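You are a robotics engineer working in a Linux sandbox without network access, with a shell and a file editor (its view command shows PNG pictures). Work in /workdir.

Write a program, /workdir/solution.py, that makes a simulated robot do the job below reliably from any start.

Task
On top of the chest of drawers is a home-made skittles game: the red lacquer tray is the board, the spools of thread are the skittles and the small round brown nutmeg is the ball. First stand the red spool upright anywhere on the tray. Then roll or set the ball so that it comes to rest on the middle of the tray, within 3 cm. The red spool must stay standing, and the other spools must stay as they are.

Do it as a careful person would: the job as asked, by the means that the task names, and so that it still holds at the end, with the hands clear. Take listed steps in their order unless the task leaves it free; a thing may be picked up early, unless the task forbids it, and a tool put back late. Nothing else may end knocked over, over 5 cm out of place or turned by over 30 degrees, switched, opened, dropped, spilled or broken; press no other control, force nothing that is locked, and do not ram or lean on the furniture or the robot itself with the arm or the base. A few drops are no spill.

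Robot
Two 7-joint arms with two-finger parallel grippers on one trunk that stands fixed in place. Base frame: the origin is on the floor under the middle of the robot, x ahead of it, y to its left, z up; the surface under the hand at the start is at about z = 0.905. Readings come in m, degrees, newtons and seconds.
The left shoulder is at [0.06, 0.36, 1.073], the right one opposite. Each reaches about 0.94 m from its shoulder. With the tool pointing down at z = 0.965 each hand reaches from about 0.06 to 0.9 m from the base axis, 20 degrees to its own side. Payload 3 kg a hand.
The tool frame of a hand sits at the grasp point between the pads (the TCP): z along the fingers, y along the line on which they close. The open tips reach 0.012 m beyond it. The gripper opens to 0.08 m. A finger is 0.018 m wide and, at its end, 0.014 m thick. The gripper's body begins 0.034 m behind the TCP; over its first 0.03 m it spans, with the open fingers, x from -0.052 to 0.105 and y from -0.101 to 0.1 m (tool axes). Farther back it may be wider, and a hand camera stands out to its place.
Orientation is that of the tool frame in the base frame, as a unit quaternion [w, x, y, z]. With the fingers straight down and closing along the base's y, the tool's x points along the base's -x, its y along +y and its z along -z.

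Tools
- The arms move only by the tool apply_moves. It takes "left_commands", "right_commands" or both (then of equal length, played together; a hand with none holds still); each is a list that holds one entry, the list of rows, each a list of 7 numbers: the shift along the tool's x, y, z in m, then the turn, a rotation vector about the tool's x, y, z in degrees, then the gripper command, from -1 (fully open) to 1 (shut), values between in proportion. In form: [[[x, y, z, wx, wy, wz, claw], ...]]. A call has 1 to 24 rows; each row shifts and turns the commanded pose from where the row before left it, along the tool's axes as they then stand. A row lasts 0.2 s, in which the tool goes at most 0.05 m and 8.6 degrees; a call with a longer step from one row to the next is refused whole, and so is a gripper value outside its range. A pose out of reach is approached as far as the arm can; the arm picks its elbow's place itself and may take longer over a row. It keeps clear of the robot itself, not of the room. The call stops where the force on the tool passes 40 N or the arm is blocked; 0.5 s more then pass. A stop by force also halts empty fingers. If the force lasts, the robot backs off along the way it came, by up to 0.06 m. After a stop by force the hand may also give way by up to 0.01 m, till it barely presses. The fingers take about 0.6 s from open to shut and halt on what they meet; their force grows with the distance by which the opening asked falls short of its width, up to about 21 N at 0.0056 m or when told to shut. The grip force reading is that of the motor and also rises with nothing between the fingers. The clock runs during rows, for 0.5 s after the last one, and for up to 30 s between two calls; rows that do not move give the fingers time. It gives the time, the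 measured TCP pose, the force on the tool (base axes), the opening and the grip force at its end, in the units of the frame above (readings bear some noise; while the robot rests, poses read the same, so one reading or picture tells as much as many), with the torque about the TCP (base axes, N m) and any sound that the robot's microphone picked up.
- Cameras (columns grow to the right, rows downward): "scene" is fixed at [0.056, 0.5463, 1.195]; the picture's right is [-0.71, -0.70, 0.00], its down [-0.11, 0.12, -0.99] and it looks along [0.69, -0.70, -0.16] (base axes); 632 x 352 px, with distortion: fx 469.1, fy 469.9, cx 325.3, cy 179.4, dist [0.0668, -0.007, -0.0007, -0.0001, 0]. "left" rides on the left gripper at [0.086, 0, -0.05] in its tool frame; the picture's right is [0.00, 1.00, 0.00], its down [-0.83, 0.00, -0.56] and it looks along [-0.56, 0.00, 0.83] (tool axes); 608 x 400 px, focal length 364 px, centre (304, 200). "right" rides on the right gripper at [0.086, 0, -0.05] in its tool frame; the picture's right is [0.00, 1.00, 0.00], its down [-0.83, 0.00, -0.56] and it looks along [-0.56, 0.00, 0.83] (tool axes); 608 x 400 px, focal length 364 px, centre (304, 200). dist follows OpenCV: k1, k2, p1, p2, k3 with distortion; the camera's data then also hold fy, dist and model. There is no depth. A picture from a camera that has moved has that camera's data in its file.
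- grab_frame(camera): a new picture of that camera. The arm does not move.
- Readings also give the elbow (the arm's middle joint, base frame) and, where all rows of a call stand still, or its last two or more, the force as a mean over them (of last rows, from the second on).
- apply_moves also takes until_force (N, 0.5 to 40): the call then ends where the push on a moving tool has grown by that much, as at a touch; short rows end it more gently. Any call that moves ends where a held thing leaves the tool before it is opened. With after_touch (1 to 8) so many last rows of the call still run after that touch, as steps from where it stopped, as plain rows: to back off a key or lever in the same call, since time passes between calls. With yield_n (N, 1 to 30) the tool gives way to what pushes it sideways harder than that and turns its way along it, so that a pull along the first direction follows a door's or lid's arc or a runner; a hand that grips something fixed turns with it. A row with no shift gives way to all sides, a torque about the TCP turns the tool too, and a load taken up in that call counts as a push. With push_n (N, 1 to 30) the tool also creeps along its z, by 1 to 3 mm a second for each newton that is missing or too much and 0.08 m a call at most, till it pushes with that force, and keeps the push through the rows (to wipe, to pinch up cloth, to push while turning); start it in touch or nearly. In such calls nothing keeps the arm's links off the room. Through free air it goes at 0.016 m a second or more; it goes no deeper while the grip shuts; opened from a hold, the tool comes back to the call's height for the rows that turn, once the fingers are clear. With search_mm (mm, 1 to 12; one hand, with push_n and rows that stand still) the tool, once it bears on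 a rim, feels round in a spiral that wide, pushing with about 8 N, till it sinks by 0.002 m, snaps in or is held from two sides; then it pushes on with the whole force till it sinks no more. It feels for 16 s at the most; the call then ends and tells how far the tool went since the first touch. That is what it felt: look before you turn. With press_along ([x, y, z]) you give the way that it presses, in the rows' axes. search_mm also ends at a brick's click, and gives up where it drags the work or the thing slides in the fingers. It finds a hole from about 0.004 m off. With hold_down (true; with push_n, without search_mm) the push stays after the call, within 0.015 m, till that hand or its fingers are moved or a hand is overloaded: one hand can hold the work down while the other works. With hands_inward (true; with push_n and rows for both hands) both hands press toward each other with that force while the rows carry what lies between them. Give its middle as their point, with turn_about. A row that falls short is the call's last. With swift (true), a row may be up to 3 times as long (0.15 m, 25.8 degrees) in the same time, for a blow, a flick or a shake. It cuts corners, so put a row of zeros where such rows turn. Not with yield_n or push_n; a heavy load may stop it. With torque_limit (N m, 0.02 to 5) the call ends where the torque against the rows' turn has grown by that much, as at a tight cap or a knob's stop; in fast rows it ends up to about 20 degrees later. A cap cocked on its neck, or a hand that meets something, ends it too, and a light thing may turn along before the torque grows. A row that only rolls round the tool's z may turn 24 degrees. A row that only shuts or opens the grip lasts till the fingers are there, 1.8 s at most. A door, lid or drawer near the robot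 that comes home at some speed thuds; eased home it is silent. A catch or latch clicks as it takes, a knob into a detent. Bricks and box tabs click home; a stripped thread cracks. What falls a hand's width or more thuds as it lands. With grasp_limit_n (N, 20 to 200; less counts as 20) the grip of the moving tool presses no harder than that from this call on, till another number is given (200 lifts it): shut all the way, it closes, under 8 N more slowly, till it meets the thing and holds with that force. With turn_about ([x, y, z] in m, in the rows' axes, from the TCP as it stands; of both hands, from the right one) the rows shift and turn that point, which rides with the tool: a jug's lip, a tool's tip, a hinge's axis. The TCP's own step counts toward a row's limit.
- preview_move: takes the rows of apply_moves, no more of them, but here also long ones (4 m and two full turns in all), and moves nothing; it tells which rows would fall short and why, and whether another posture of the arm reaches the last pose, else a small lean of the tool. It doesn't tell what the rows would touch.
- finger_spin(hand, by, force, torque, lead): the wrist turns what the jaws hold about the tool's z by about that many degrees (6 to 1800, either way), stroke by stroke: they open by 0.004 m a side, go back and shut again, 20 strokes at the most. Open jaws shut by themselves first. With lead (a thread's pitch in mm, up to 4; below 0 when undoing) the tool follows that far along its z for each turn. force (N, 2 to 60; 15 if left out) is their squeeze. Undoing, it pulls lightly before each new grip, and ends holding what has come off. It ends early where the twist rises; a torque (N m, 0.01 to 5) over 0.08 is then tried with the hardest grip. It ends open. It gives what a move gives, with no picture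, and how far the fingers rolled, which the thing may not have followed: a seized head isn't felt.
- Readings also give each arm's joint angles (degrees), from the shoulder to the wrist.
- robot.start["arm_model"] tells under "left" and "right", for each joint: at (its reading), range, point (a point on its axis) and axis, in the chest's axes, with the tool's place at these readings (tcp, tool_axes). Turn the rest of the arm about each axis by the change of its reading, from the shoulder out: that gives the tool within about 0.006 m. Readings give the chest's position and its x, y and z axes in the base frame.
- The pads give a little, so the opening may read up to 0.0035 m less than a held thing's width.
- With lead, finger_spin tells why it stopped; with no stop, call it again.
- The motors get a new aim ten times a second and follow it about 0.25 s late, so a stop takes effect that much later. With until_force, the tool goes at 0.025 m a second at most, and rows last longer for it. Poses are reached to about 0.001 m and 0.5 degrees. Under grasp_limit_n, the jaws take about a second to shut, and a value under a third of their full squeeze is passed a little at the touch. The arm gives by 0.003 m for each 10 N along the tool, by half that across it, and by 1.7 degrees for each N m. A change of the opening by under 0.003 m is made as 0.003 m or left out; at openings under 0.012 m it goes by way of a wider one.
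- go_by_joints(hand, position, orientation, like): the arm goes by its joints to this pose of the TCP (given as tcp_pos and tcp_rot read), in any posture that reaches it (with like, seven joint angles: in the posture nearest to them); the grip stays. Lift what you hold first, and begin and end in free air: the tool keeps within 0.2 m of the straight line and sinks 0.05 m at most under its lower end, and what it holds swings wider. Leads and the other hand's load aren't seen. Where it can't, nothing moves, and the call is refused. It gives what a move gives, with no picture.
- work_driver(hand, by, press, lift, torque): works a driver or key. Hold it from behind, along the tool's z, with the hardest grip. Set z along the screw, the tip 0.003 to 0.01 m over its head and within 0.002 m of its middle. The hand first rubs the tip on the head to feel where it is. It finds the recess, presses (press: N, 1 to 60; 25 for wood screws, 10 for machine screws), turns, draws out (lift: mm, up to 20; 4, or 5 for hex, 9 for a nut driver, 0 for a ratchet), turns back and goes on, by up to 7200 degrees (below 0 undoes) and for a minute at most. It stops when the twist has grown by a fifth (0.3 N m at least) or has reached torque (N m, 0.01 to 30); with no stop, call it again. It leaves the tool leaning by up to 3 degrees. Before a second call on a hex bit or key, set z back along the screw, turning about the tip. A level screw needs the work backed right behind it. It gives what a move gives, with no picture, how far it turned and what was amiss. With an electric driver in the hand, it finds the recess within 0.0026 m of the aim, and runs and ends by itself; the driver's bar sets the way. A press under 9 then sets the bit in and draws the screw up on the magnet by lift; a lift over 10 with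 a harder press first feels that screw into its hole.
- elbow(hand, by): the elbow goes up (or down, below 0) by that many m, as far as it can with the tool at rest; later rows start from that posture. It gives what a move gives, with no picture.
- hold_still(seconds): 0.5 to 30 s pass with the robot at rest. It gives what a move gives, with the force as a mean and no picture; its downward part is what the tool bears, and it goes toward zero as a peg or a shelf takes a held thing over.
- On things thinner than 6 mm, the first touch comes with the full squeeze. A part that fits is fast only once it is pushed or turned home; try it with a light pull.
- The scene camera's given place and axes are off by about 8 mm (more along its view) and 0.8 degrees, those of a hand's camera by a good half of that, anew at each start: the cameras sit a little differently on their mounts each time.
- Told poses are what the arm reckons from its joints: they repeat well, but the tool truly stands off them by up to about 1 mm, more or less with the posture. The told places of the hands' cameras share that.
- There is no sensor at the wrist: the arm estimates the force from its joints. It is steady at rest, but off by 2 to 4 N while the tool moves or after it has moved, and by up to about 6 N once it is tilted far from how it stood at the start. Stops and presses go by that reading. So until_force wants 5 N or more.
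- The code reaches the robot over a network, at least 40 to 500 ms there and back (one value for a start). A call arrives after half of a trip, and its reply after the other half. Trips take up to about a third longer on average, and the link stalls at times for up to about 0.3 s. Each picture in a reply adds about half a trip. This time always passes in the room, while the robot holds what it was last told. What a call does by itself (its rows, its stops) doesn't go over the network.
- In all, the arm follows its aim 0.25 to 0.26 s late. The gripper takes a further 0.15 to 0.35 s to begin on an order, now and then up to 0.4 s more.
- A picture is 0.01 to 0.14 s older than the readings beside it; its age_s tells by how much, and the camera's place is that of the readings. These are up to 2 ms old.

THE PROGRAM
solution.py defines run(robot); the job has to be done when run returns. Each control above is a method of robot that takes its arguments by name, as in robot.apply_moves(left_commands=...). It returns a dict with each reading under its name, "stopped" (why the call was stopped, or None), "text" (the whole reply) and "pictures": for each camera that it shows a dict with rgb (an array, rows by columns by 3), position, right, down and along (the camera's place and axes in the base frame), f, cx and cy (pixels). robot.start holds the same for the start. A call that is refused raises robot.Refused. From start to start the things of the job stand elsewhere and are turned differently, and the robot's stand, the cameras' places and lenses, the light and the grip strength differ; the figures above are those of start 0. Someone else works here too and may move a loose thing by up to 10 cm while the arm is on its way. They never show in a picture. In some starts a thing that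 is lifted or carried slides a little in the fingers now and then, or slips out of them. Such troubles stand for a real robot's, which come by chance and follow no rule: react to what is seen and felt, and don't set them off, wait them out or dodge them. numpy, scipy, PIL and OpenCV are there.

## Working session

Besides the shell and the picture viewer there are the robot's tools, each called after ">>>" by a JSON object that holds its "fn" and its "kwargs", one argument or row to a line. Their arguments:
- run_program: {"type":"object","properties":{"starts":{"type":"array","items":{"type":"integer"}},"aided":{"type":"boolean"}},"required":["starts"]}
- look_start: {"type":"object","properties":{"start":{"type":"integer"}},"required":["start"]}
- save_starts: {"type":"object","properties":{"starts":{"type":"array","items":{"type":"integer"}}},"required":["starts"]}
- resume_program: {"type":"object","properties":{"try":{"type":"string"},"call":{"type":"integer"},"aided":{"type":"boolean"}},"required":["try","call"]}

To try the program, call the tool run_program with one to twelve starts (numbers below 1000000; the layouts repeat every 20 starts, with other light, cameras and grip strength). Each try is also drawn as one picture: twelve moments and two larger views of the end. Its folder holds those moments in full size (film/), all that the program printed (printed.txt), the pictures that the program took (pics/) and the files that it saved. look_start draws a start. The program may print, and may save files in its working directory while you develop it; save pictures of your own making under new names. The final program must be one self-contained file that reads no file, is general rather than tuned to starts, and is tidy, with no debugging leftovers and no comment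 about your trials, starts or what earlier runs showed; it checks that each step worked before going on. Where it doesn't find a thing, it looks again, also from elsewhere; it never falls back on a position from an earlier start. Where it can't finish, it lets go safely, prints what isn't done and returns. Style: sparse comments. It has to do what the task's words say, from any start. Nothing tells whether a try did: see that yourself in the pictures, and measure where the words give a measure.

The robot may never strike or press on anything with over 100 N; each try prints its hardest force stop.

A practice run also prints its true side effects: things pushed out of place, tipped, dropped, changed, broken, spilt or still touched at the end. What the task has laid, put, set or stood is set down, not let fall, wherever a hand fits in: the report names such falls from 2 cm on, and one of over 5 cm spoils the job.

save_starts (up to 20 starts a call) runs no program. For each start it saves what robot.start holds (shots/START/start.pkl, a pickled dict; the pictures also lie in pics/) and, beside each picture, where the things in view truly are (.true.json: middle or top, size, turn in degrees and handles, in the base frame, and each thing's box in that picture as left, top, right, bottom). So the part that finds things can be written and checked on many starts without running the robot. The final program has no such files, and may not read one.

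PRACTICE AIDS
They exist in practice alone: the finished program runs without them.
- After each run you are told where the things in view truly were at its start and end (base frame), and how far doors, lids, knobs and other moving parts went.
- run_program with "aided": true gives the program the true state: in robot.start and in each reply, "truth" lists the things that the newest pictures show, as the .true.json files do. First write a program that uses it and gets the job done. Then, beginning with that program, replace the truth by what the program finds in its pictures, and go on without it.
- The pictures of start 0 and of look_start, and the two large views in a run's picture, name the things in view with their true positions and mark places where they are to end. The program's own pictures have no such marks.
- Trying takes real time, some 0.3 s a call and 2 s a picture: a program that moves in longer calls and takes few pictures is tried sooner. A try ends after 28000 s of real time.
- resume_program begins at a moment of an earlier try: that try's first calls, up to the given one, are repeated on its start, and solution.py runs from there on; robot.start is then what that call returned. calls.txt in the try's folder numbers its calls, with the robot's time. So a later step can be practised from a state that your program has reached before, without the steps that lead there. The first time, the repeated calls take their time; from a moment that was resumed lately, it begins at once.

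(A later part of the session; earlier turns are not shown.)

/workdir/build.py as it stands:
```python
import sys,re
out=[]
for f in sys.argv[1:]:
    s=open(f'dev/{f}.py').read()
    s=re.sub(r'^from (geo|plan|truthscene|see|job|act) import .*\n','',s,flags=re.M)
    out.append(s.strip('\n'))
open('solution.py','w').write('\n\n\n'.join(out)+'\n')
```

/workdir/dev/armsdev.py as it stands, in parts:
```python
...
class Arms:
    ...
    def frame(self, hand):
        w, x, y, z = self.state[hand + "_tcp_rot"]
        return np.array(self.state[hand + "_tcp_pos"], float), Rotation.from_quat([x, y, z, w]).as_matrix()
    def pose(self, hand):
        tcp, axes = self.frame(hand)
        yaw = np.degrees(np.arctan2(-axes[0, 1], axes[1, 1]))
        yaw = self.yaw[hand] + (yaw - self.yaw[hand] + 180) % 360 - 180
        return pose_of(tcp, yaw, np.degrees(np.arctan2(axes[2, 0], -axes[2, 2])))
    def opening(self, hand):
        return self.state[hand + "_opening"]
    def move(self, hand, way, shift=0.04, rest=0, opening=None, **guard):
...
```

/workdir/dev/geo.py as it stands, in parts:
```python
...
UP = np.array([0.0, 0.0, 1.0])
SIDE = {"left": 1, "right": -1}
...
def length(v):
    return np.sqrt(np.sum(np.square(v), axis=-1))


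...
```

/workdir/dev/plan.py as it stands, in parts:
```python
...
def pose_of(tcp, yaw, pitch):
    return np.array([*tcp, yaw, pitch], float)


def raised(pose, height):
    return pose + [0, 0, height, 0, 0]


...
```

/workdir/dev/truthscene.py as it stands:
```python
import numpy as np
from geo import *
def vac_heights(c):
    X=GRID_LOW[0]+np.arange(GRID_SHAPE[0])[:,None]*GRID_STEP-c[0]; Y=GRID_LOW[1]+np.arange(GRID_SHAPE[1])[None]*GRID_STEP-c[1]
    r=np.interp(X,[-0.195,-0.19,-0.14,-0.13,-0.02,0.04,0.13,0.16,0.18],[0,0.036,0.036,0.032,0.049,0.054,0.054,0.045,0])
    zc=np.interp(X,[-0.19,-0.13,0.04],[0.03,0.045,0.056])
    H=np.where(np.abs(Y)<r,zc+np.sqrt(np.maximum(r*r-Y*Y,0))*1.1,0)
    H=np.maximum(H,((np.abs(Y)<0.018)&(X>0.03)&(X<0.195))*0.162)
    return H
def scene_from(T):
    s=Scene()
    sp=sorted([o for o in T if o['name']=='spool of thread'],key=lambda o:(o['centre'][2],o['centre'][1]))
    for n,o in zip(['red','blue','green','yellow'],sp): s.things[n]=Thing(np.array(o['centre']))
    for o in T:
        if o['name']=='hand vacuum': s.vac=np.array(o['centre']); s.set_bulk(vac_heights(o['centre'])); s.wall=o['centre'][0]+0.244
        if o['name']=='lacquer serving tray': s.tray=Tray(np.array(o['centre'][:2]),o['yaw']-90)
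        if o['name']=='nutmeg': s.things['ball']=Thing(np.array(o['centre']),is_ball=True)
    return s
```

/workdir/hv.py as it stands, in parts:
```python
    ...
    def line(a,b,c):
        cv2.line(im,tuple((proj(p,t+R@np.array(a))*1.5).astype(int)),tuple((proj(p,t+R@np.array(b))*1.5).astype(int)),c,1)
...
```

```bash
cd /workdir; sed -n '14,24p' runs/006_start1/calls.txt | tr '\n' ';'
cat > dev/exp1.py <<'E'
OFFS=[0,0,0,13,13,13]
def run(robot):
    import sys
    a=Arms(robot); h=min(SIDE,key=lambda h:a.pose(h)[2]); a.claw[h]=-0.25
    out=sys.stdout; sys.stdout=open('dbg.txt','w')
    def T():
        r=robot.grab_frame(camera=h)
        o=min([o for o in r['truth'] if o['name']=='spool of thread'],key=lambda o:length(o['centre']-a.pose(h)[:3]))
        return np.array(o['centre']),f"t{o['tilt']} {((o['centre']-a.frame(h)[0])@a.frame(h)[1]*1000).round().astype(int)} o{a.opening(h)}",((o['centre']-a.frame(h)[0])@a.frame(h)[1]*1000)
    yaw=a.pose(h)[3]
    for k,off in enumerate(OFFS):
        c,t,_=T(); line=[off]
        p=pose_of(c+UP*off/1000,yaw,0)
        a.move(h,[p],0.01,rest=1)
        a.move(h,[],opening=0,rest=3); line.append(T()[1])
        a.move(h,[raised(p,0.03)],0.012); line.append(T()[1])
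        q=pose_of([0.53,-0.15-0.1*(k%2),0.927+off/1000],yaw,0)
        a.move(h,[raised(q,0.025)],0.02); line.append(T()[1])
        if a.opening(h)>0.01: a.move(h,[raised(q,-0.004)],0.003,until_force=6)
        a.move(h,[],opening=0.04,rest=3); r2=T(); line.append(r2[1])
        print(*line,sep=' | ',file=out)
        if abs(r2[2][1])>4: print('STUCK or lost',file=out); break
E
python3 build.py geo plan armsdev exp1
```

```text
14 21.5 s apply_moves;15 21.8 s grab_frame;16 24.5 s apply_moves;17 24.7 s grab_frame;18 27.9 s apply_moves;19 28.2 s grab_frame;20 29.4 s apply_moves;21 31.4 s apply_moves;22 31.7 s grab_frame;23 33.4 s apply_moves;24 33.6 s grab_frame;
```

>>> {"fn": "resume_program", "kwargs": {
  "try": "006_start1",
  "call": 19,
  "aided": true
}}

```text
start 1: the program ran to its end; ended at 102 s after 66 calls; force stops 0; side effects: none; picture: runs/009_start1/film.png
truly, at the start (base frame, m): spool of thread middle [0.565, 0.03, 0.922], turned -74.0 degrees; tray top [0.58, -0.241, 0.91], turned 90.0 degrees; nutmeg middle [0.609, 0.077, 0.916], turned -125.0 degrees; hand vacuum power button middle [0.658, 0.25, 1.057], slid to -0.0 (shut 0.0, open 0.002); hand vacuum middle [0.578, 0.25, 0.98], turned 0.0 degrees; lacquer serving tray middle [0.58, -0.241, 0.915], turned 90.0 degrees; spool of thread middle [0.66, -0.251, 0.927], turned 0.0 degrees; spool of thread middle [0.66, -0.311, 0.927], turned 0.0 degrees; spool of thread middle [0.66, -0.191, 0.927], turned 0.0 degrees; lucky gourd ornament middle [0.72, 0.42, 0.95], turned -90.0 degrees; chest origami drawer middle [0.531, 0.272, 0.779], slid to 0.0 (shut 0.0, open 0.302)
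truly, at the end (base frame, m): spool of thread middle [0.529, -0.25, 0.927], turned -75.0 degrees; tray top [0.58, -0.241, 0.91], turned 90.0 degrees; nutmeg middle [0.609, 0.077, 0.916], turned -125.0 degrees; lacquer serving tray middle [0.58, -0.241, 0.915], turned 90.0 degrees; spool of thread middle [0.66, -0.251, 0.927], turned 0.0 degrees; spool of thread middle [0.66, -0.191, 0.927], turned 0.0 degrees; spool of thread middle [0.66, -0.311, 0.927], turned 0.0 degrees; chest towel drawer middle [0.531, -0.172, 0.779], slid to -0.0 (shut 0.0, open 0.302); chest shirt drawer middle [0.527, -0.173, 0.563], slid to 0.0 (shut 0.0, open 0.302); hand vacuum power button middle [0.658, 0.25, 1.057], slid to -0.0 (shut 0.0, open 0.002)
truly, parts that move: hand vacuum power button slides from 0 (shut) to 2 (open) mm: -0 at the start, -0 to -0 on the way, -0 at the end; chest origami drawer slides from 0 (shut) to 302 (open) mm: 0 at the start, 0 to 0 on the way, 0 at the end; chest towel drawer slides from 0 (shut) to 302 (open) mm: -0 at the start, -0 to -0 on the way, -0 at the end; chest shirt drawer slides from 0 (shut) to 302 (open) mm: 0 at the start, 0 to 0 on the way, 0 at the end
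0 | t1 [0 0 0] o0.0207 | t0 [1 0 8] o0.0211 | t1 [0 0 8] o0.0211 | t0 [1 0 8] o0.04
0 | t0 [-2  0  0] o0.0207 | t1 [-1  0  0] o0.0207 | t0 [-1  0  0] o0.0207 | t0 [-1  0  0] o0.0396
0 | t0 [-1  0  0] o0.0207 | t1 [-1 -1  0] o0.0207 | t1 [-1  0  8] o0.0211 | t0 [-1  0  8] o0.04
13 | t0 [-1  0 13] o0.0215 | t0 [-1  0 13] o0.0215 | t2 [-1  1 14] o0.0215 | t0 [-1  1 14] o0.0396
13 | t0 [ 0  0 13] o0.0215 | t0 [ 0  0 12] o0.0215 | t0 [ 0 -1 13] o0.0215 | t0 [-1  0 12] o0.0403
13 | t0 [-1  0 13] o0.0215 | t0 [ 0  0 13] o0.0215 | t2 [ 0  1 14] o0.0215 | t0 [ 0  1 14] o0.0396
```

```bash
cd /workdir && ls -la . dev runs | head -80 && cat build.py && cat dev/geo.py
```

```text
.:
total 80
drwxr-xr-x  7 agent agent  4096 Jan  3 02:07 .
drwxr-xr-x 22 root  root   4096 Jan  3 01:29 ..
-rw-r--r--  1 agent agent   247 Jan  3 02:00 build.py
drwxr-xr-x  2 agent agent  4096 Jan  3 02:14 dev
-rw-r--r--  1 agent agent  1126 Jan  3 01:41 hv.py
-rw-r--r--  1 agent agent   673 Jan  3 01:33 mont.py
-rw-r--r--  1 agent agent   655 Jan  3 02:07 offs.py
drwxr-xr-x  2 agent agent  4096 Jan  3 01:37 pics
-rw-r--r--  1 agent agent  2222 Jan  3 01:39 probe1.py
drwxr-xr-x 16 agent agent  4096 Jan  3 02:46 runs
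drwxr-xr-x 22 agent agent  4096 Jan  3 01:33 shots
-rw-r--r--  1 agent agent   388 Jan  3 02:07 show.py
-rw-r--r--  1 agent agent 16418 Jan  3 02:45 solution.py
drwxr-xr-x  3 agent agent  4096 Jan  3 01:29 start0
-rw-r--r--  1 agent agent   557 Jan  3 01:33 tab.py
-rw-r--r--  1 agent agent   692 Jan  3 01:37 tile.py

dev:
total 68
drwxr-xr-x 2 agent agent  4096 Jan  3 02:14 .
drwxr-xr-x 7 agent agent  4096 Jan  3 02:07 ..
-rw-r--r-- 1 agent agent 13281 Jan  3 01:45 aided1.py
-rw-r--r-- 1 agent agent  7203 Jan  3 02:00 aided2.py
-rw-r--r-- 1 agent agent  2280 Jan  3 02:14 armsdev.py
-rw-r--r-- 1 agent agent  1194 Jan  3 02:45 exp1.py
-rw-r--r-- 1 agent agent  6627 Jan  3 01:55 geo.py
-rw-r--r-- 1 agent agent  1998 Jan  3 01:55 mc0.py
-rw-r--r-- 1 agent agent  6394 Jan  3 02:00 plan.py
-rw-r--r-- 1 agent agent  1367 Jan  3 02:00 t_plan.py
-rw-r--r-- 1 agent agent  1094 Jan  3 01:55 truthscene.py

runs:
total 64
drwxr-xr-x 16 agent agent 4096 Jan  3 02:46 .
drwxr-xr-x  7 agent agent 4096 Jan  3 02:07 ..
drwxr-xr-x  4 agent agent 4096 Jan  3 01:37 002_start0
drwxr-xr-x  4 agent agent 4096 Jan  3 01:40 003_start3
drwxr-xr-x  4 agent agent 4096 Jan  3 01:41 004_start3
drwxr-xr-x  4 agent agent 4096 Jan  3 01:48 005_start0
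drwxr-xr-x  4 agent agent 4096 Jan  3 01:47 005_start19
drwxr-xr-x  4 agent agent 4096 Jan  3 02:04 006_start0
drwxr-xr-x  4 agent agent 4096 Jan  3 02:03 006_start1
drwxr-xr-x  4 agent agent 4096 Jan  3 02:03 006_start11
drwxr-xr-x  4 agent agent 4096 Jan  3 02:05 006_start19
drwxr-xr-x  4 agent agent 4096 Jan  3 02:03 006_start2
drwxr-xr-x  4 agent agent 4096 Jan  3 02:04 006_start6
drwxr-xr-x  4 agent agent 4096 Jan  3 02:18 007_start1
drwxr-xr-x  4 agent agent 4096 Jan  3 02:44 008_start6
drwxr-xr-x  4 agent agent 4096 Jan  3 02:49 009_start1
import sys,re
out=[]
for f in sys.argv[1:]:
    s=open(f'dev/{f}.py').read()
    s=re.sub(r'^from (geo|plan|truthscene|see|job|act) import .*\n','',s,flags=re.M)
    out.append(s.strip('\n'))
open('solution.py','w').write('\n\n\n'.join(out)+'\n')
from dataclasses import dataclass, field

import cv2
import numpy as np
from scipy import ndimage
from scipy.optimize import least_squares
from scipy.spatial.transform import Rotation

TABLE = 0.905
TRAY_FLOOR = TABLE + 0.005
TRAY_RIM = TABLE + 0.020
TRAY_HALF = np.array([0.120, 0.165])
SPOOL_R, SPOOL_HALF, BALL_R = 0.012, 0.017, 0.011
UP = np.array([0.0, 0.0, 1.0])
SIDE = {"left": 1, "right": -1}
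SHOULDER = {hand: np.array([0.06, 0.36 * side, 1.073]) for hand, side in SIDE.items()}
GRID_LOW = np.array([0.28, -0.48, TABLE])
GRID_STEP = 0.004
GRID_SHAPE = (160, 265, 48)


# ---------------------------------------------------------------- geometry

def orient(yaw, pitch):
    """Tool axes. At (0, 0) the fingers point down; a positive pitch raises the camera side."""
    a, b = np.broadcast_arrays(np.radians(yaw), np.radians(pitch))
    ca, sa, cb, sb = np.cos(a), np.sin(a), np.cos(b), np.sin(b)
    return np.stack([np.stack([-ca * cb, -sa, -ca * sb], -1),
                     np.stack([-sa * cb, ca, -sa * sb], -1),
                     np.stack([sb, 0 * sb, -cb], -1)], -2)


def turn(degrees):
    c, s = np.cos(np.radians(degrees)), np.sin(np.radians(degrees))
    return np.array([[c, -s], [s, c]])


def length(v):
    return np.sqrt(np.sum(np.square(v), axis=-1))


def outside(flat, above):
    """Distance from an upright solid, given the distances from its outline and over its top."""
    return (np.hypot(np.maximum(flat, 0), np.maximum(above, 0))
            + np.minimum(np.maximum(flat, above), 0))


def box(xs, ys, zs, step):
    axes = [np.linspace(a, b, int(np.ceil(abs(b - a) / step)) + 1) for a, b in (xs, ys, zs)]
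    return np.stack(np.meshgrid(*axes), -1).reshape(-1, 3)


HAND_BODY = np.vstack([
    box((-0.022, 0.022), (-0.101, 0.101), (-0.034, -0.034), 0.015),
    box((-0.028, 0.028), (-0.103, 0.103), (-0.060, -0.120), 0.060),
    box((-0.052, -0.030), (-0.017, 0.017), (-0.040, -0.040), 0.012),
    box((-0.052, -0.052), (-0.017, 0.017), (-0.059, -0.078), 0.020),
    box((0.076, 0.102), (-0.016, 0.016), (-0.045, -0.045), 0.016),
    box((0.110, 0.110), (-0.016, 0.016), (-0.058, -0.080), 0.022),
    box((0.045, 0.060), (0.0, 0.0), (-0.070, -0.070), 0.015),
    box((-0.070, -0.070), (-0.070, 0.070), (-0.105, -0.140), 0.070)])


def finger_points(opening):
    h = opening / 2
    one = np.vstack([box((-0.009, 0.009), (h, h + 0.014), (-0.004, 0.012), 0.016),
                     box((-0.011, 0.011), (h + 0.004, h + 0.022), (-0.014, -0.014), 0.022),
                     box((-0.011, 0.011), (h + 0.010, h + 0.027), (-0.024, -0.024), 0.022)])
    return np.vstack([one, one * [1, -1, 1]])


def arm_posture(hand, tcp, yaw, pitch):
    """Spare reach (m), spare turn of the last joint (degrees) and points on wrist and forearm."""
    axes = orient(yaw, pitch)
    x, y, z = axes[..., 0], axes[..., 1], axes[..., 2]
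    corner = tcp - 0.207 * z
    span = corner - SHOULDER[hand]
    out = span - np.sum(span * z, -1, keepdims=True) * z
    out /= length(out)[..., None]
    wrist = corner - 0.088 * out
    arm = wrist - SHOULDER[hand]
    reach = length(arm)
    plain = yaw - np.degrees(np.arctan2(span[..., 1], span[..., 0]))
    roll = np.degrees(np.arctan2(-np.sum(out * y, -1), -np.sum(out * x, -1)))
    joint = SIDE[hand] * (plain + (roll - plain + 180) % 360 - 180)
    bend = np.arccos(np.clip((reach ** 2 + 0.393 ** 2 - 0.327 ** 2) / (0.786 * reach), -1, 1))
    back = -arm / reach[..., None] * np.cos(bend)[..., None] + UP * np.sin(bend)[..., None]
    links = np.stack([tcp - 0.13 * z, corner, wrist, wrist + 0.08 * back, wrist + 0.18 * back], -2)
    return 0.712 - reach, np.minimum(119 - joint, joint + 209), links


# ---------------------------------------------------------------- what is known of the scene

@dataclass
class Thing:
    centre: np.ndarray
    axis: np.ndarray = field(default_factory=UP.copy)
    is_ball: bool = False

    @property
    def lying(self):
        return abs(self.axis[2]) < 0.7

    def distance(self, points):
        d = points - self.centre
        if self.is_ball:
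            return outside(length(d[..., :2]), d[..., 2]).clip(0) - BALL_R
        if self.lying:
            along = d[..., :2] @ self.axis[:2]
            across = d[..., :2] @ (turn(90) @ self.axis[:2])
            flat = outside(np.abs(along) - SPOOL_HALF, np.abs(across) - SPOOL_R)
            return outside(flat, d[..., 2] - SPOOL_R)
        return outside(length(d[..., :2]) - SPOOL_R, d[..., 2] - SPOOL_HALF)


@dataclass
class Tray:
    centre: np.ndarray
    yaw: float

    def edge_distance(self, xy):
        q = np.abs((xy - self.centre) @ turn(self.yaw)) - TRAY_HALF + 0.018
        return outside(q[..., 0], q[..., 1]) - 0.018

    def point(self, local):
        return self.centre + np.asarray(local) @ turn(self.yaw).T


class Scene:
    def __init__(self):
        self.tray = None
        self.things = {}
        self.wall = None
        self.bulk = None

    def set_bulk(self, heights):
        solid = np.arange(GRID_SHAPE[2]) * GRID_STEP < heights[..., None]
        self.bulk = (ndimage.distance_transform_edt(~solid) - 0.5) * GRID_STEP

    def ground(self, xy):
        return np.where(self.tray.edge_distance(xy) < 0, TRAY_FLOOR, TABLE)

    def distance(self, points, without=None):
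        """Distance of points from all that stands on the chest, and from the wall."""
        cells = (points - GRID_LOW) / GRID_STEP
        beyond = length(cells - np.clip(cells, 0, np.array(GRID_SHAPE) - 1)) * GRID_STEP
        d = ndimage.map_coordinates(self.bulk, np.moveaxis(cells, -1, 0), order=1, mode="nearest")
        d = np.minimum(np.hypot(d, beyond) * np.sign(d), self.wall - points[..., 0])
        rim = np.abs(self.tray.edge_distance(points[..., :2]) + 0.006) - 0.006
        d = np.minimum(d, outside(rim, points[..., 2] - TRAY_RIM))
        for name, thing in self.things.items():
            if name != without:
                d = np.minimum(d, thing.distance(points))
        return d

    def hand_gap(self, tcp, yaw, pitch, opening, target=None):
        """Least distance of the hand from anything; its fingers may be next to the target."""
        axes = np.swapaxes(orient(yaw, pitch), -1, -2)
        body = HAND_BODY @ axes + tcp[..., None, :]
        fingers = finger_points(opening) @ axes + tcp[..., None, :]
        gap = np.minimum(self.distance(body, target), body[..., 2] - self.ground(body[..., :2]))
        return np.minimum(gap.min(-1), self.distance(fingers, target).min(-1))

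    def arm_gap(self, links):
        return np.minimum(self.distance(links), links[..., 2] - TRAY_FLOOR).min(-1) - 0.052
```

```bash
cd /workdir && cat dev/plan.py && cat dev/aided2.py
```

```text
from geo import *


# ---------------------------------------------------------------- planning

YAWS = np.arange(-240.0, 241.0, 10.0)
PITCHES = [0, -8, -15, -20, -25, -30, -35, 10, 20, 30, 35, 40, 45, 50]
HOVER = 0.06
LET_GO = 0.040


@dataclass
class Plan:
    hand: str
    pick: np.ndarray
    opening: float
    put: np.ndarray


def pose_of(tcp, yaw, pitch):
    return np.array([*tcp, yaw, pitch], float)


def raised(pose, height):
    return pose + [0, 0, height, 0, 0]


def tip_depth(pitch):
    a = np.radians(np.abs(pitch))
    return 0.012 * np.cos(a) + 0.009 * np.sin(a)


def rate(scene, hand, tcp, yaw, pitch, opening, target):
    """Merit of hand poses; minus infinity where they are out of reach or touch something."""
    tcp = np.broadcast_to(tcp, yaw.shape + (3,))
    reach, roll, links = arm_posture(hand, tcp, yaw, pitch)
    usable = (reach > 0.002) & (roll > 15)
    gap = np.full(yaw.shape, -1.0)
    gap[usable] = np.minimum(scene.arm_gap(links[usable]),
                             scene.hand_gap(tcp[usable], yaw[usable], pitch[usable], opening, target))
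    merit = (np.minimum(gap, 0.016) + np.minimum(gap, 0.008) + 0.25 * np.minimum(reach, 0.02)
             + 1e-4 * np.minimum(roll, 35) - 2e-4 * np.abs(pitch) - 1e-5 * np.abs(yaw))
    return np.where(gap > 0.0025, merit, -np.inf)


def grip_offset(thing, pitch):
    """From the thing's middle to the TCP that holds it."""
    if thing.is_ball:
        return UP * (tip_depth(pitch) + 0.0025 - BALL_R)
    return UP * (0.005 if pitch == 0 else 0.007)


def plan_shift(scene, name, spots, current):
    """Best way to take a standing thing and set it, as it stood, on one of the (centre, merit) spots."""
    thing = scene.things[name]
    best, best_merit = None, -np.inf
    for styles in ([(0.050, 0.0, 0.0), (0.036, 0.0, -0.006)],
                   [(0.080, -0.024, 0.0), (0.080, 0.024, 0.0)]):
        for hand in SIDE:
            for pitch in PITCHES:
                pitches = np.full(YAWS.shape, float(pitch))
                offset = grip_offset(thing, pitch)
                grips = []
                for opening, aside, bonus in styles:
                    tcp = thing.centre + offset + aside * orient(YAWS, pitches)[..., 1]
                    merit = rate(scene, hand, tcp, YAWS, pitches, opening, name) + bonus
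                    if merit.max() + 0.03 > best_merit and np.isfinite(merit.max()):
                        grips.append((opening, tcp, merit + 0.002 * (hand == current)))
                for centre, worth in spots if grips else []:
                    put = rate(scene, hand, centre + offset, YAWS, pitches, LET_GO, name)
                    for opening, tcp, pick in grips:
                        total = pick[:, None] + 0.6 * put + worth - 2e-5 * np.abs(YAWS[:, None] - YAWS)
                        i, j = np.unravel_index(np.argmax(total), total.shape)
                        if total[i, j] > best_merit:
                            best_merit = total[i, j]
                            best = Plan(hand, pose_of(tcp[i], YAWS[i], pitch), opening,
                                        pose_of(centre + offset, YAWS[j], pitch))
        if best:
            return best
    return None


def spool_spots(scene):
    """Places on the tray for the red spool that leave the ball's way and the middle free."""
    tray, ball = scene.tray, scene.things.get("ball")
    spots = []
    for local in [(a, b) for a in (-0.065, 0.0, 0.065) for b in (-0.105, 0.105)]:
        centre = np.append(tray.point(local), TRAY_FLOOR + SPOOL_HALF)
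        if scene.distance(centre[None], "red")[0] < 0.035:
            continue
        worth = -0.02 * length(centre - scene.things["red"].centre)
        if ball:
            way = np.linspace(ball.centre[:2], tray.centre, 30)
            worth += 0.25 * min(length(way - centre[:2]).min(), 0.06)
        spots.append((centre, worth))
    return spots


def within_reach(hand, pose):
    pose = pose.copy()
    for _ in range(4):
        lack = 0.006 - arm_posture(hand, pose[:3], pose[3], pose[4])[0]
        if lack > 0:
            inward = SHOULDER[hand][:2] - pose[:2]
            pose[:2] += lack * inward / length(inward)
    return pose


def steps(a, b, shift, degrees):
    count = max(1, int(np.ceil(max(length(b[:3] - a[:3]) / shift, length(b[3:] - a[3:]) / degrees))))
    return np.linspace(a, b, count + 1)[1:]


def way_gaps(scene, hand, poses, opening, target, load):
    tcp, yaw, pitch = poses[:, :3], poses[:, 3], poses[:, 4]
    reach, roll, links = arm_posture(hand, tcp, yaw, pitch)
    gap = np.minimum(scene.hand_gap(tcp, yaw, pitch, opening, target), scene.arm_gap(links))
    if load is not None:
        carried = load @ np.swapaxes(orient(yaw, pitch), -1, -2) + tcp[:, None]
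        gap = np.minimum(gap, scene.distance(carried, target).min(-1))
    return np.where((reach > -0.004) & (roll > 3), gap, -1.0)


def route(scene, hand, start, goal, opening, lowest, wanted, target=None, load=None):
    """The lowest up-across-down way that keeps the wanted gap, else the clearest; None if all touch."""
    ends = way_gaps(scene, hand, np.array([start, goal]), opening, target, load)
    hub = np.append(scene.tray.centre, 0.0)
    best, best_gap = None, -np.inf
    for height in lowest + np.array([0.0, 0.01, 0.02, 0.04, 0.07, 0.11, 0.15, 0.2]):
        a, b = (within_reach(hand, raised(p, max(height - p[2], 0))) for p in (start, goal))
        hub[2] = max(a[2], b[2])
        ways = [[a, b],
                [a, within_reach(hand, pose_of((a[:3] + b[:3]) / 2, *a[3:])), b],
                [a, within_reach(hand, pose_of((a[:3] + b[:3]) / 2, *b[3:])), b],
                [a, within_reach(hand, pose_of(hub, *a[3:])), within_reach(hand, pose_of(hub, *b[3:])), b]]
        for way in ways:
            way = [start, *way, goal]
            poses = np.vstack([steps(p, q, 0.01, 4.0) for p, q in zip(way, way[1:])])
            needed = np.minimum.reduce([np.full(len(poses), wanted)] + [
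                gap + 0.15 * length(poses[:, :2] - end[:2]) for gap, end in zip(ends, (start, goal))])
            gaps = way_gaps(scene, hand, poses, opening, target, load)
            if np.all(gaps > needed - 0.001):
                return way[1:]
            if gaps.min() > best_gap + 0.001:
                best, best_gap = way[1:], gaps.min()
    return best if best_gap > min(0.003, ends.min() - 0.001) else None
from geo import *
from plan import *
from truthscene import *
import pickle, time

class Arms:
    def __init__(self, robot):
        self.robot, self.state = robot, robot.start
        self.yaw = {hand: 0.0 for hand in SIDE}
        self.claw = {hand: -1.0 for hand in SIDE}
    def frame(self, hand):
        w, x, y, z = self.state[hand + "_tcp_rot"]
        return np.array(self.state[hand + "_tcp_pos"], float), Rotation.from_quat([x, y, z, w]).as_matrix()
    def pose(self, hand):
        tcp, axes = self.frame(hand)
        yaw = np.degrees(np.arctan2(-axes[0, 1], axes[1, 1]))
        yaw = self.yaw[hand] + (yaw - self.yaw[hand] + 180) % 360 - 180
        return pose_of(tcp, yaw, np.degrees(np.arctan2(axes[2, 0], -axes[2, 2])))
    def opening(self, hand):
        return self.state[hand + "_opening"]
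    def move(self, hand, way, shift=0.04, rest=0, opening=None, **guard):
        if opening is not None: self.claw[hand] = float(1 - opening / 0.04)
        way = [self.pose(hand), *way]
        poses = [way[0]] if len(way)==1 else [p for a, b in zip(way, way[1:]) if length((b-a)*[1,1,1,.001,.001])>0.0007 or b is way[-1] for p in steps(a, b, shift, 7.0)]
        poses += [poses[-1]] * rest
        for first in range(0, len(poses), 24):
            tcp, axes = self.frame(hand)
            rows = []
            for pose in poses[first:first + 24]:
                aim = orient(*pose[3:])
                spin = Rotation.from_matrix(axes.T @ aim).as_rotvec(degrees=True)
                rows.append([*(axes.T @ (pose[:3] - tcp)).tolist(), *spin.tolist(), self.claw[hand]])
                tcp, axes = pose[:3], aim
            self.state = s = self.robot.apply_moves(**{hand + "_commands": [rows]}, **guard)
            self.yaw[hand] = poses[first:first+24][len(rows)//2 if s['stopped'] else -1][3]
            if s['stopped']: break
        e=self.pose(hand)-way[-1]
        print(f"  t={s['t']} {hand} to {way[-1].round(3).tolist()} n{len(way)-1} err {(e*[1000,1000,1000,1,1]).round(1).tolist()} open {s[hand+'_opening']} F {s[hand+'_wrist_force']} q {s[hand+'_joint angles']} sl {np.round(arm_posture(hand,way[-1][:3],*way[-1][3:])[:2],3)}")
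        extra=[l for l in s['text'].split('\n') if not l.startswith(('left_','right_','left joints','right joints','chest','t:'))]
        if extra: print('     TEXT',extra)
        return not s['stopped']

class Job:
    def __init__(self, robot):
        self.robot=robot; self.arms=Arms(robot); self.scene=scene_from(robot.start['truth']); self.log=[]; self.tilt={}
    def look(self, cam, tag):
        r = self.robot.grab_frame(camera=cam); s=self.scene
        old={k:v.centre.copy() for k,v in s.things.items()}
        for o in r['truth']:
            if o['name']=='nutmeg': s.things['ball'].centre=np.array(o['centre']); self.tilt['ball']=o['tilt']
            if o['name']=='spool of thread' and min(length(s.things[n].centre-o['centre']) for n in ('blue','green','yellow'))>0.008:
                s.things['red'].centre=np.array(o['centre']); self.tilt['red']=o['tilt']
            if o['name']=='lacquer serving tray' and length(s.tray.centre-o['centre'][:2])>0.002: print('TRAY MOVED',o)
        print('  look',tag,{k:v.centre.tolist() for k,v in s.things.items() if length(v.centre-old[k])>0.0008},self.tilt)
        self.log.append(dict(tag=tag,cam=cam,pic=r['pictures'][cam],truth=r['truth'],things={k:v.centre.copy() for k,v in s.things.items()},tilt=dict(self.tilt),state={k:v for k,v in self.arms.state.items() if k not in ('pictures','truth','text')}))
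    def travel(self, hand, goal, opening=None, rest=1):
        a=self.arms; goal=within_reach(hand,np.array(goal,float))
        way=route(self.scene,hand,a.pose(hand),goal,max(a.opening(hand),opening or 0),TABLE+0.075,0.02)
        if way is None: print('NO ROUTE'); raise RuntimeError
        return a.move(hand,way,opening=opening,rest=rest)
    def use(self,hand):
        if hand!=self.hand: self.travel(self.hand,[0.34,SIDE[self.hand]*0.48,1.26,0,0],0.08,0); self.hand=hand
    def shift(self,name):
        s,a=self.scene,self.arms; t0=time.time()
        spots=spool_spots(s) if name=='red' else [(np.append(s.tray.centre,TRAY_FLOOR+BALL_R),0)]
        p=plan_shift(s,name,spots,self.hand)
        print('PLAN',name,p,round(time.time()-t0,1))
        if p is None: return None
        h=p.hand; self.use(h); c0=s.things[name].centre.copy()
        moved=lambda: length(s.things[name].centre-c0)>0.006
        self.travel(h,raised(p.pick,HOVER),p.opening); self.look(h,name+'_hover')
        if moved(): print('MOVED',name,c0,s.things[name].centre); return False
        a.move(h,[raised(p.pick,0.03)],0.02)
        a.move(h,[p.pick],0.01,until_force=10); self.look(h,name+'_at')
        if moved(): print('MOVED late',name,c0,s.things[name].centre); a.move(h,[raised(p.pick,HOVER)]); return False
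        a.move(h,[],opening=0,rest=3); self.look(h,name+'_shut')
        load=(box((-.012,.012),(-.012,.012),(-.017,-.017),.012) if name=='red' else box((-.007,.007),(-.007,.007),(-.011,-.011),.014))
        load=(load-grip_offset(s.things[name],p.pick[4]))@orient(*p.pick[3:])
        way=route(s,h,a.pose(h),raised(p.put,0.02),0.024,p.pick[2]+0.03,0.008,name,load)
        if way is None: print('NO CARRY ROUTE'); return None
        ok=a.move(h,way[:1],0.012); self.look(h,name+'_lift')
        if ok and a.opening(h)>0.012: ok=a.move(h,way[1:],0.02); self.look(h,name+'_over')
        if not ok or a.opening(h)<0.012:
            print('LOST',name)
            for k in range(2): a.state=self.robot.hold_still(seconds=1.0); self.look(h,name+'_lost')
            a.move(h,[raised(a.pose(h),0.05)]); return False
        a.move(h,[raised(p.put,-0.004)],0.003,until_force=6); self.look(h,name+'_down')
        a.move(h,[],opening=LET_GO,rest=3); self.look(h,name+'_let')
        a.move(h,[within_reach(h,raised(a.pose(h),HOVER))],0.015,rest=1); self.look(h,name+'_after')
        return True
    def overview(self,tag):
        self.travel(self.hand,[0.52,0.1 if self.hand=='left' else -0.02,1.24,0,15],0.08); self.look(self.hand,tag)
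    def run(self):
        a=self.arms
        def v(h,p,tag): a.move(h,[np.array(p,float)],rest=1); self.look(h,tag)
        v('right',[0.52,-0.14,1.26,0,15],'R1')
        v('left',[0.52,0.18,1.26,0,15],'L1'); v('left',[0.60,0.34,1.24,0,15],'L2'); v('left',[0.54,0.48,1.22,-35,10],'L3')
        a.move('left',[np.array([0.34,0.48,1.26,0,0])])
        t=self.scene.tray.centre
        v('right',[t[0]-0.01,t[1]+0.05,1.12,0,5],'R2'); v('right',[t[0]-0.01,t[1]+0.03,1.17,90,15],'R3')
        self.hand='right'
        for name in ('red','ball'):
            for k in range(4):
                r=self.shift(name)
                if name=='red' or not r: self.overview(name+'_overview')
                if r or r is None or (name=='red' and self.tilt.get('red',0)>20): break
        self.overview('end')
        print('RESULT ball off',(self.scene.things['ball'].centre[:2]-self.scene.tray.centre).round(4),'red',self.scene.things['red'].centre,self.tilt)

def run(robot):
    import sys
    sys.stdout=open('dbg.txt','w',buffering=1)
    j = Job(robot)
    try: j.run()
    finally: pickle.dump(j.log, open('log.pkl', 'wb'))
```

```bash
cd /workdir && cat dev/truthscene.py && cat show.py tile.py && ls runs/006_start0 && cat shots/0/pics/*left.true.json | head -120
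```

```text
import numpy as np
from geo import *
def vac_heights(c):
    X=GRID_LOW[0]+np.arange(GRID_SHAPE[0])[:,None]*GRID_STEP-c[0]; Y=GRID_LOW[1]+np.arange(GRID_SHAPE[1])[None]*GRID_STEP-c[1]
    r=np.interp(X,[-0.195,-0.19,-0.14,-0.13,-0.02,0.04,0.13,0.16,0.18],[0,0.036,0.036,0.032,0.049,0.054,0.054,0.045,0])
    zc=np.interp(X,[-0.19,-0.13,0.04],[0.03,0.045,0.056])
    H=np.where(np.abs(Y)<r,zc+np.sqrt(np.maximum(r*r-Y*Y,0))*1.1,0)
    H=np.maximum(H,((np.abs(Y)<0.018)&(X>0.03)&(X<0.195))*0.162)
    return H
def scene_from(T):
    s=Scene()
    sp=sorted([o for o in T if o['name']=='spool of thread'],key=lambda o:(o['centre'][2],o['centre'][1]))
    for n,o in zip(['red','blue','green','yellow'],sp): s.things[n]=Thing(np.array(o['centre']))
    for o in T:
        if o['name']=='hand vacuum': s.vac=np.array(o['centre']); s.set_bulk(vac_heights(o['centre'])); s.wall=o['centre'][0]+0.244
        if o['name']=='lacquer serving tray': s.tray=Tray(np.array(o['centre'][:2]),o['yaw']-90)
        if o['name']=='nutmeg': s.things['ball']=Thing(np.array(o['centre']),is_ball=True)
    return s
import sys,pickle,cv2,tile
L=pickle.load(open(f'runs/{sys.argv[1]}/log.pkl','rb'))
ims=[]
for t in sys.argv[4:]:
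    ls=[L[int(t)]] if t.lstrip('-').isdigit() else [l for l in L if l['tag']==t]
    for l in ls:
        im=l['pic']['rgb'][:,:,::-1].copy(); cv2.putText(im,l['tag'],(3,14),0,0.5,(0,255,255),1); ims.append(im)
tile.tile(ims,int(sys.argv[2]),'pics/t.png',float(sys.argv[3]))
import sys,cv2,numpy as np
def tile(ims,cols,out,scale=1):
    h=max(i.shape[0] for i in ims);w=max(i.shape[1] for i in ims)
    ims=[np.pad(i,((0,h-i.shape[0]),(0,w-i.shape[1]),(0,0))) for i in ims]
    while len(ims)%cols: ims.append(np.zeros_like(ims[0]))
    m=np.vstack([np.hstack(ims[i:i+cols]) for i in range(0,len(ims),cols)])
    if scale!=1: m=cv2.resize(m,None,fx=scale,fy=scale,interpolation=cv2.INTER_AREA if scale<1 else cv2.INTER_CUBIC)
    cv2.imwrite(out,m)
if __name__=='__main__':
    ims=[]
    for f in sys.argv[3:]:
        i=cv2.imread(f); cv2.putText(i,f[-32:],(3,12),0,0.45,(0,255,255),1); ims.append(i)
    tile(ims,int(sys.argv[1]),'pics/t.png',float(sys.argv[2]))
calls.txt
dbg.txt
film
film.png
log.pkl
pics
printed.txt
solution.py
{"time_s": 0.0, "things": [{"name": "spool of thread", "centre": [0.568, 0.079, 0.922], "size": [0.024, 0.024, 0.034], "yaw": -120.0, "tilt": 0, "foot_top_z": [0.905, 0.939], "box": [30, 0, 90, 23]}, {"name": "tray", "top": [0.661, -0.14, 0.91], "size": [0.32, 0.23], "yaw": 90.0}, {"name": "nutmeg", "centre": [0.687, 0.091, 0.916], "size": [0.021, 0.021, 0.022], "yaw": 73.0, "tilt": 0, "foot_top_z": [0.905, 0.927], "box": [113, 134, 140, 158]}, {"name": "hand vacuum power button", "centre": [0.658, 0.3, 1.057], "handles": [[0.658, 0.3, 1.059]], "moves": "slides", "axis": [0.02, 0.0, -1.0], "now": -0.0, "shut_open": [0.0, 0.002], "box": [368, 195, 399, 225]}, {"name": "hand vacuum", "centre": [0.578, 0.3, 0.98], "size": [0.381, 0.104, 0.154], "yaw": 0.0, "tilt":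 1, "foot_top_z": [0.899, 1.062], "handles": [[0.701, 0.3, 1.044]], "box": [294, 0, 456, 303]}, {"name": "spool of thread", "centre": [0.741, -0.21, 0.927], "size": [0.024, 0.024, 0.034], "yaw": 0.0, "tilt": 0, "foot_top_z": [0.91, 0.944]}, {"name": "lucky gourd ornament", "centre": [0.72, 0.47, 0.95], "size": [0.072, 0.072, 0.091], "yaw": -90.0, "tilt": 0, "foot_top_z": [0.905, 0.996], "box": [490, 148, 594, 242]}, {"name": "spool of thread", "centre": [0.741, -0.15, 0.927], "size": [0.024, 0.024, 0.034], "yaw": 0.0, "tilt": 0, "foot_top_z": [0.91, 0.944]}, {"name": "lacquer serving tray", "centre": [0.661, -0.14, 0.915], "size": [0.33, 0.24, 0.02], "yaw": 90.0, "tilt": 0, "foot_top_z": [0.905, 0.925], "box": [0, 3, 85, 231]}, {"name": "spool of thread", "centre": [0.741, -0.09, 0.927], "size": [0.024, 0.024, 0.034], "yaw": 0.0, "tilt": 0, "foot_top_z": [0.91, 0.944]}, {"name": "chest origami drawer", "centre": [0.531, 0.322, 0.779], "handles": [[0.359, 0.325, 0.805]], "moves": "slides", "axis": [-1.0, 0.0, 0.0], "now": 0.0, "shut_open": [0.0, 0.302]}, {"name": "pendulum clock door", "centre": [0.691, -0.641, 1.28], "handles": [[0.667, -0.755, 1.22]], "moves": "turns", "axis": [0.0, 0.0, -1.0], "pivot": [0.687, -0.517, 1.02], "now": 0.0, "shut_open": [0.0, 100.0]}]}
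```

```bash
cd /workdir && python3 show.py 006_start0 3 0.85 R1 L1 L2 L3 R2 R3 red_hover red_at red_shut
```

```text
(no output)
```

View /workdir/pics/t.png

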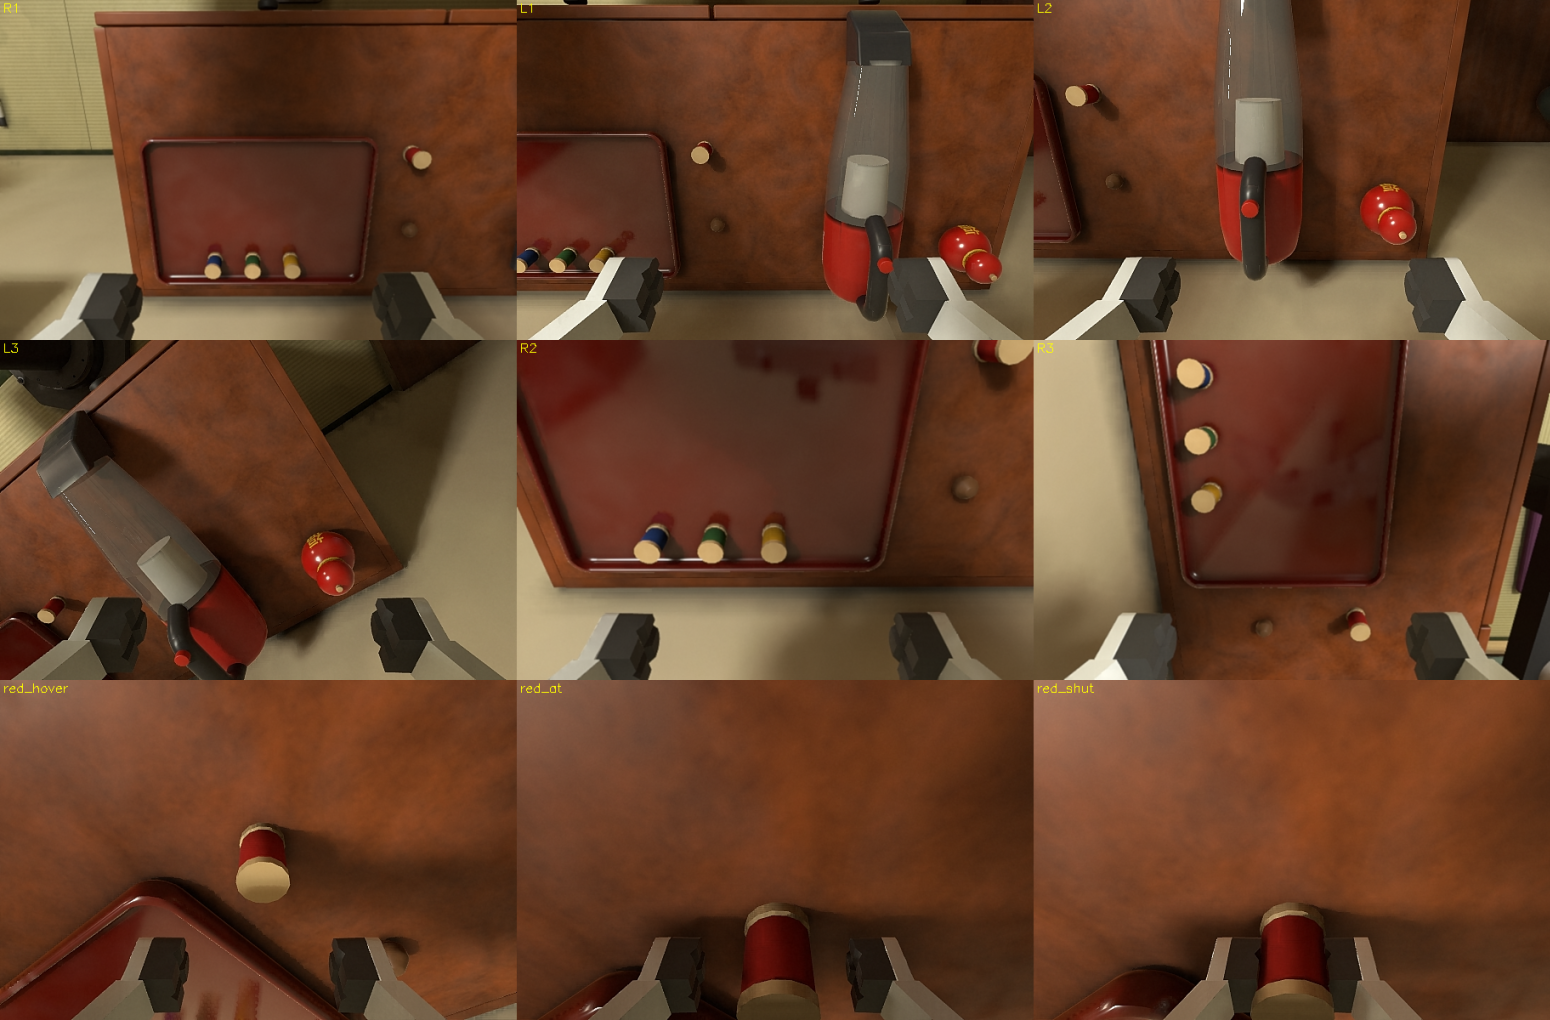

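```bash
cd /workdir && sed -i 's/return UP \* (0.005 if pitch == 0 else 0.007)/return UP * 0.013/' dev/plan.py && python3 build.py geo truthscene plan aided2 && grep -n "0.013" solution.py
```

```text
233:    return UP * 0.013
```

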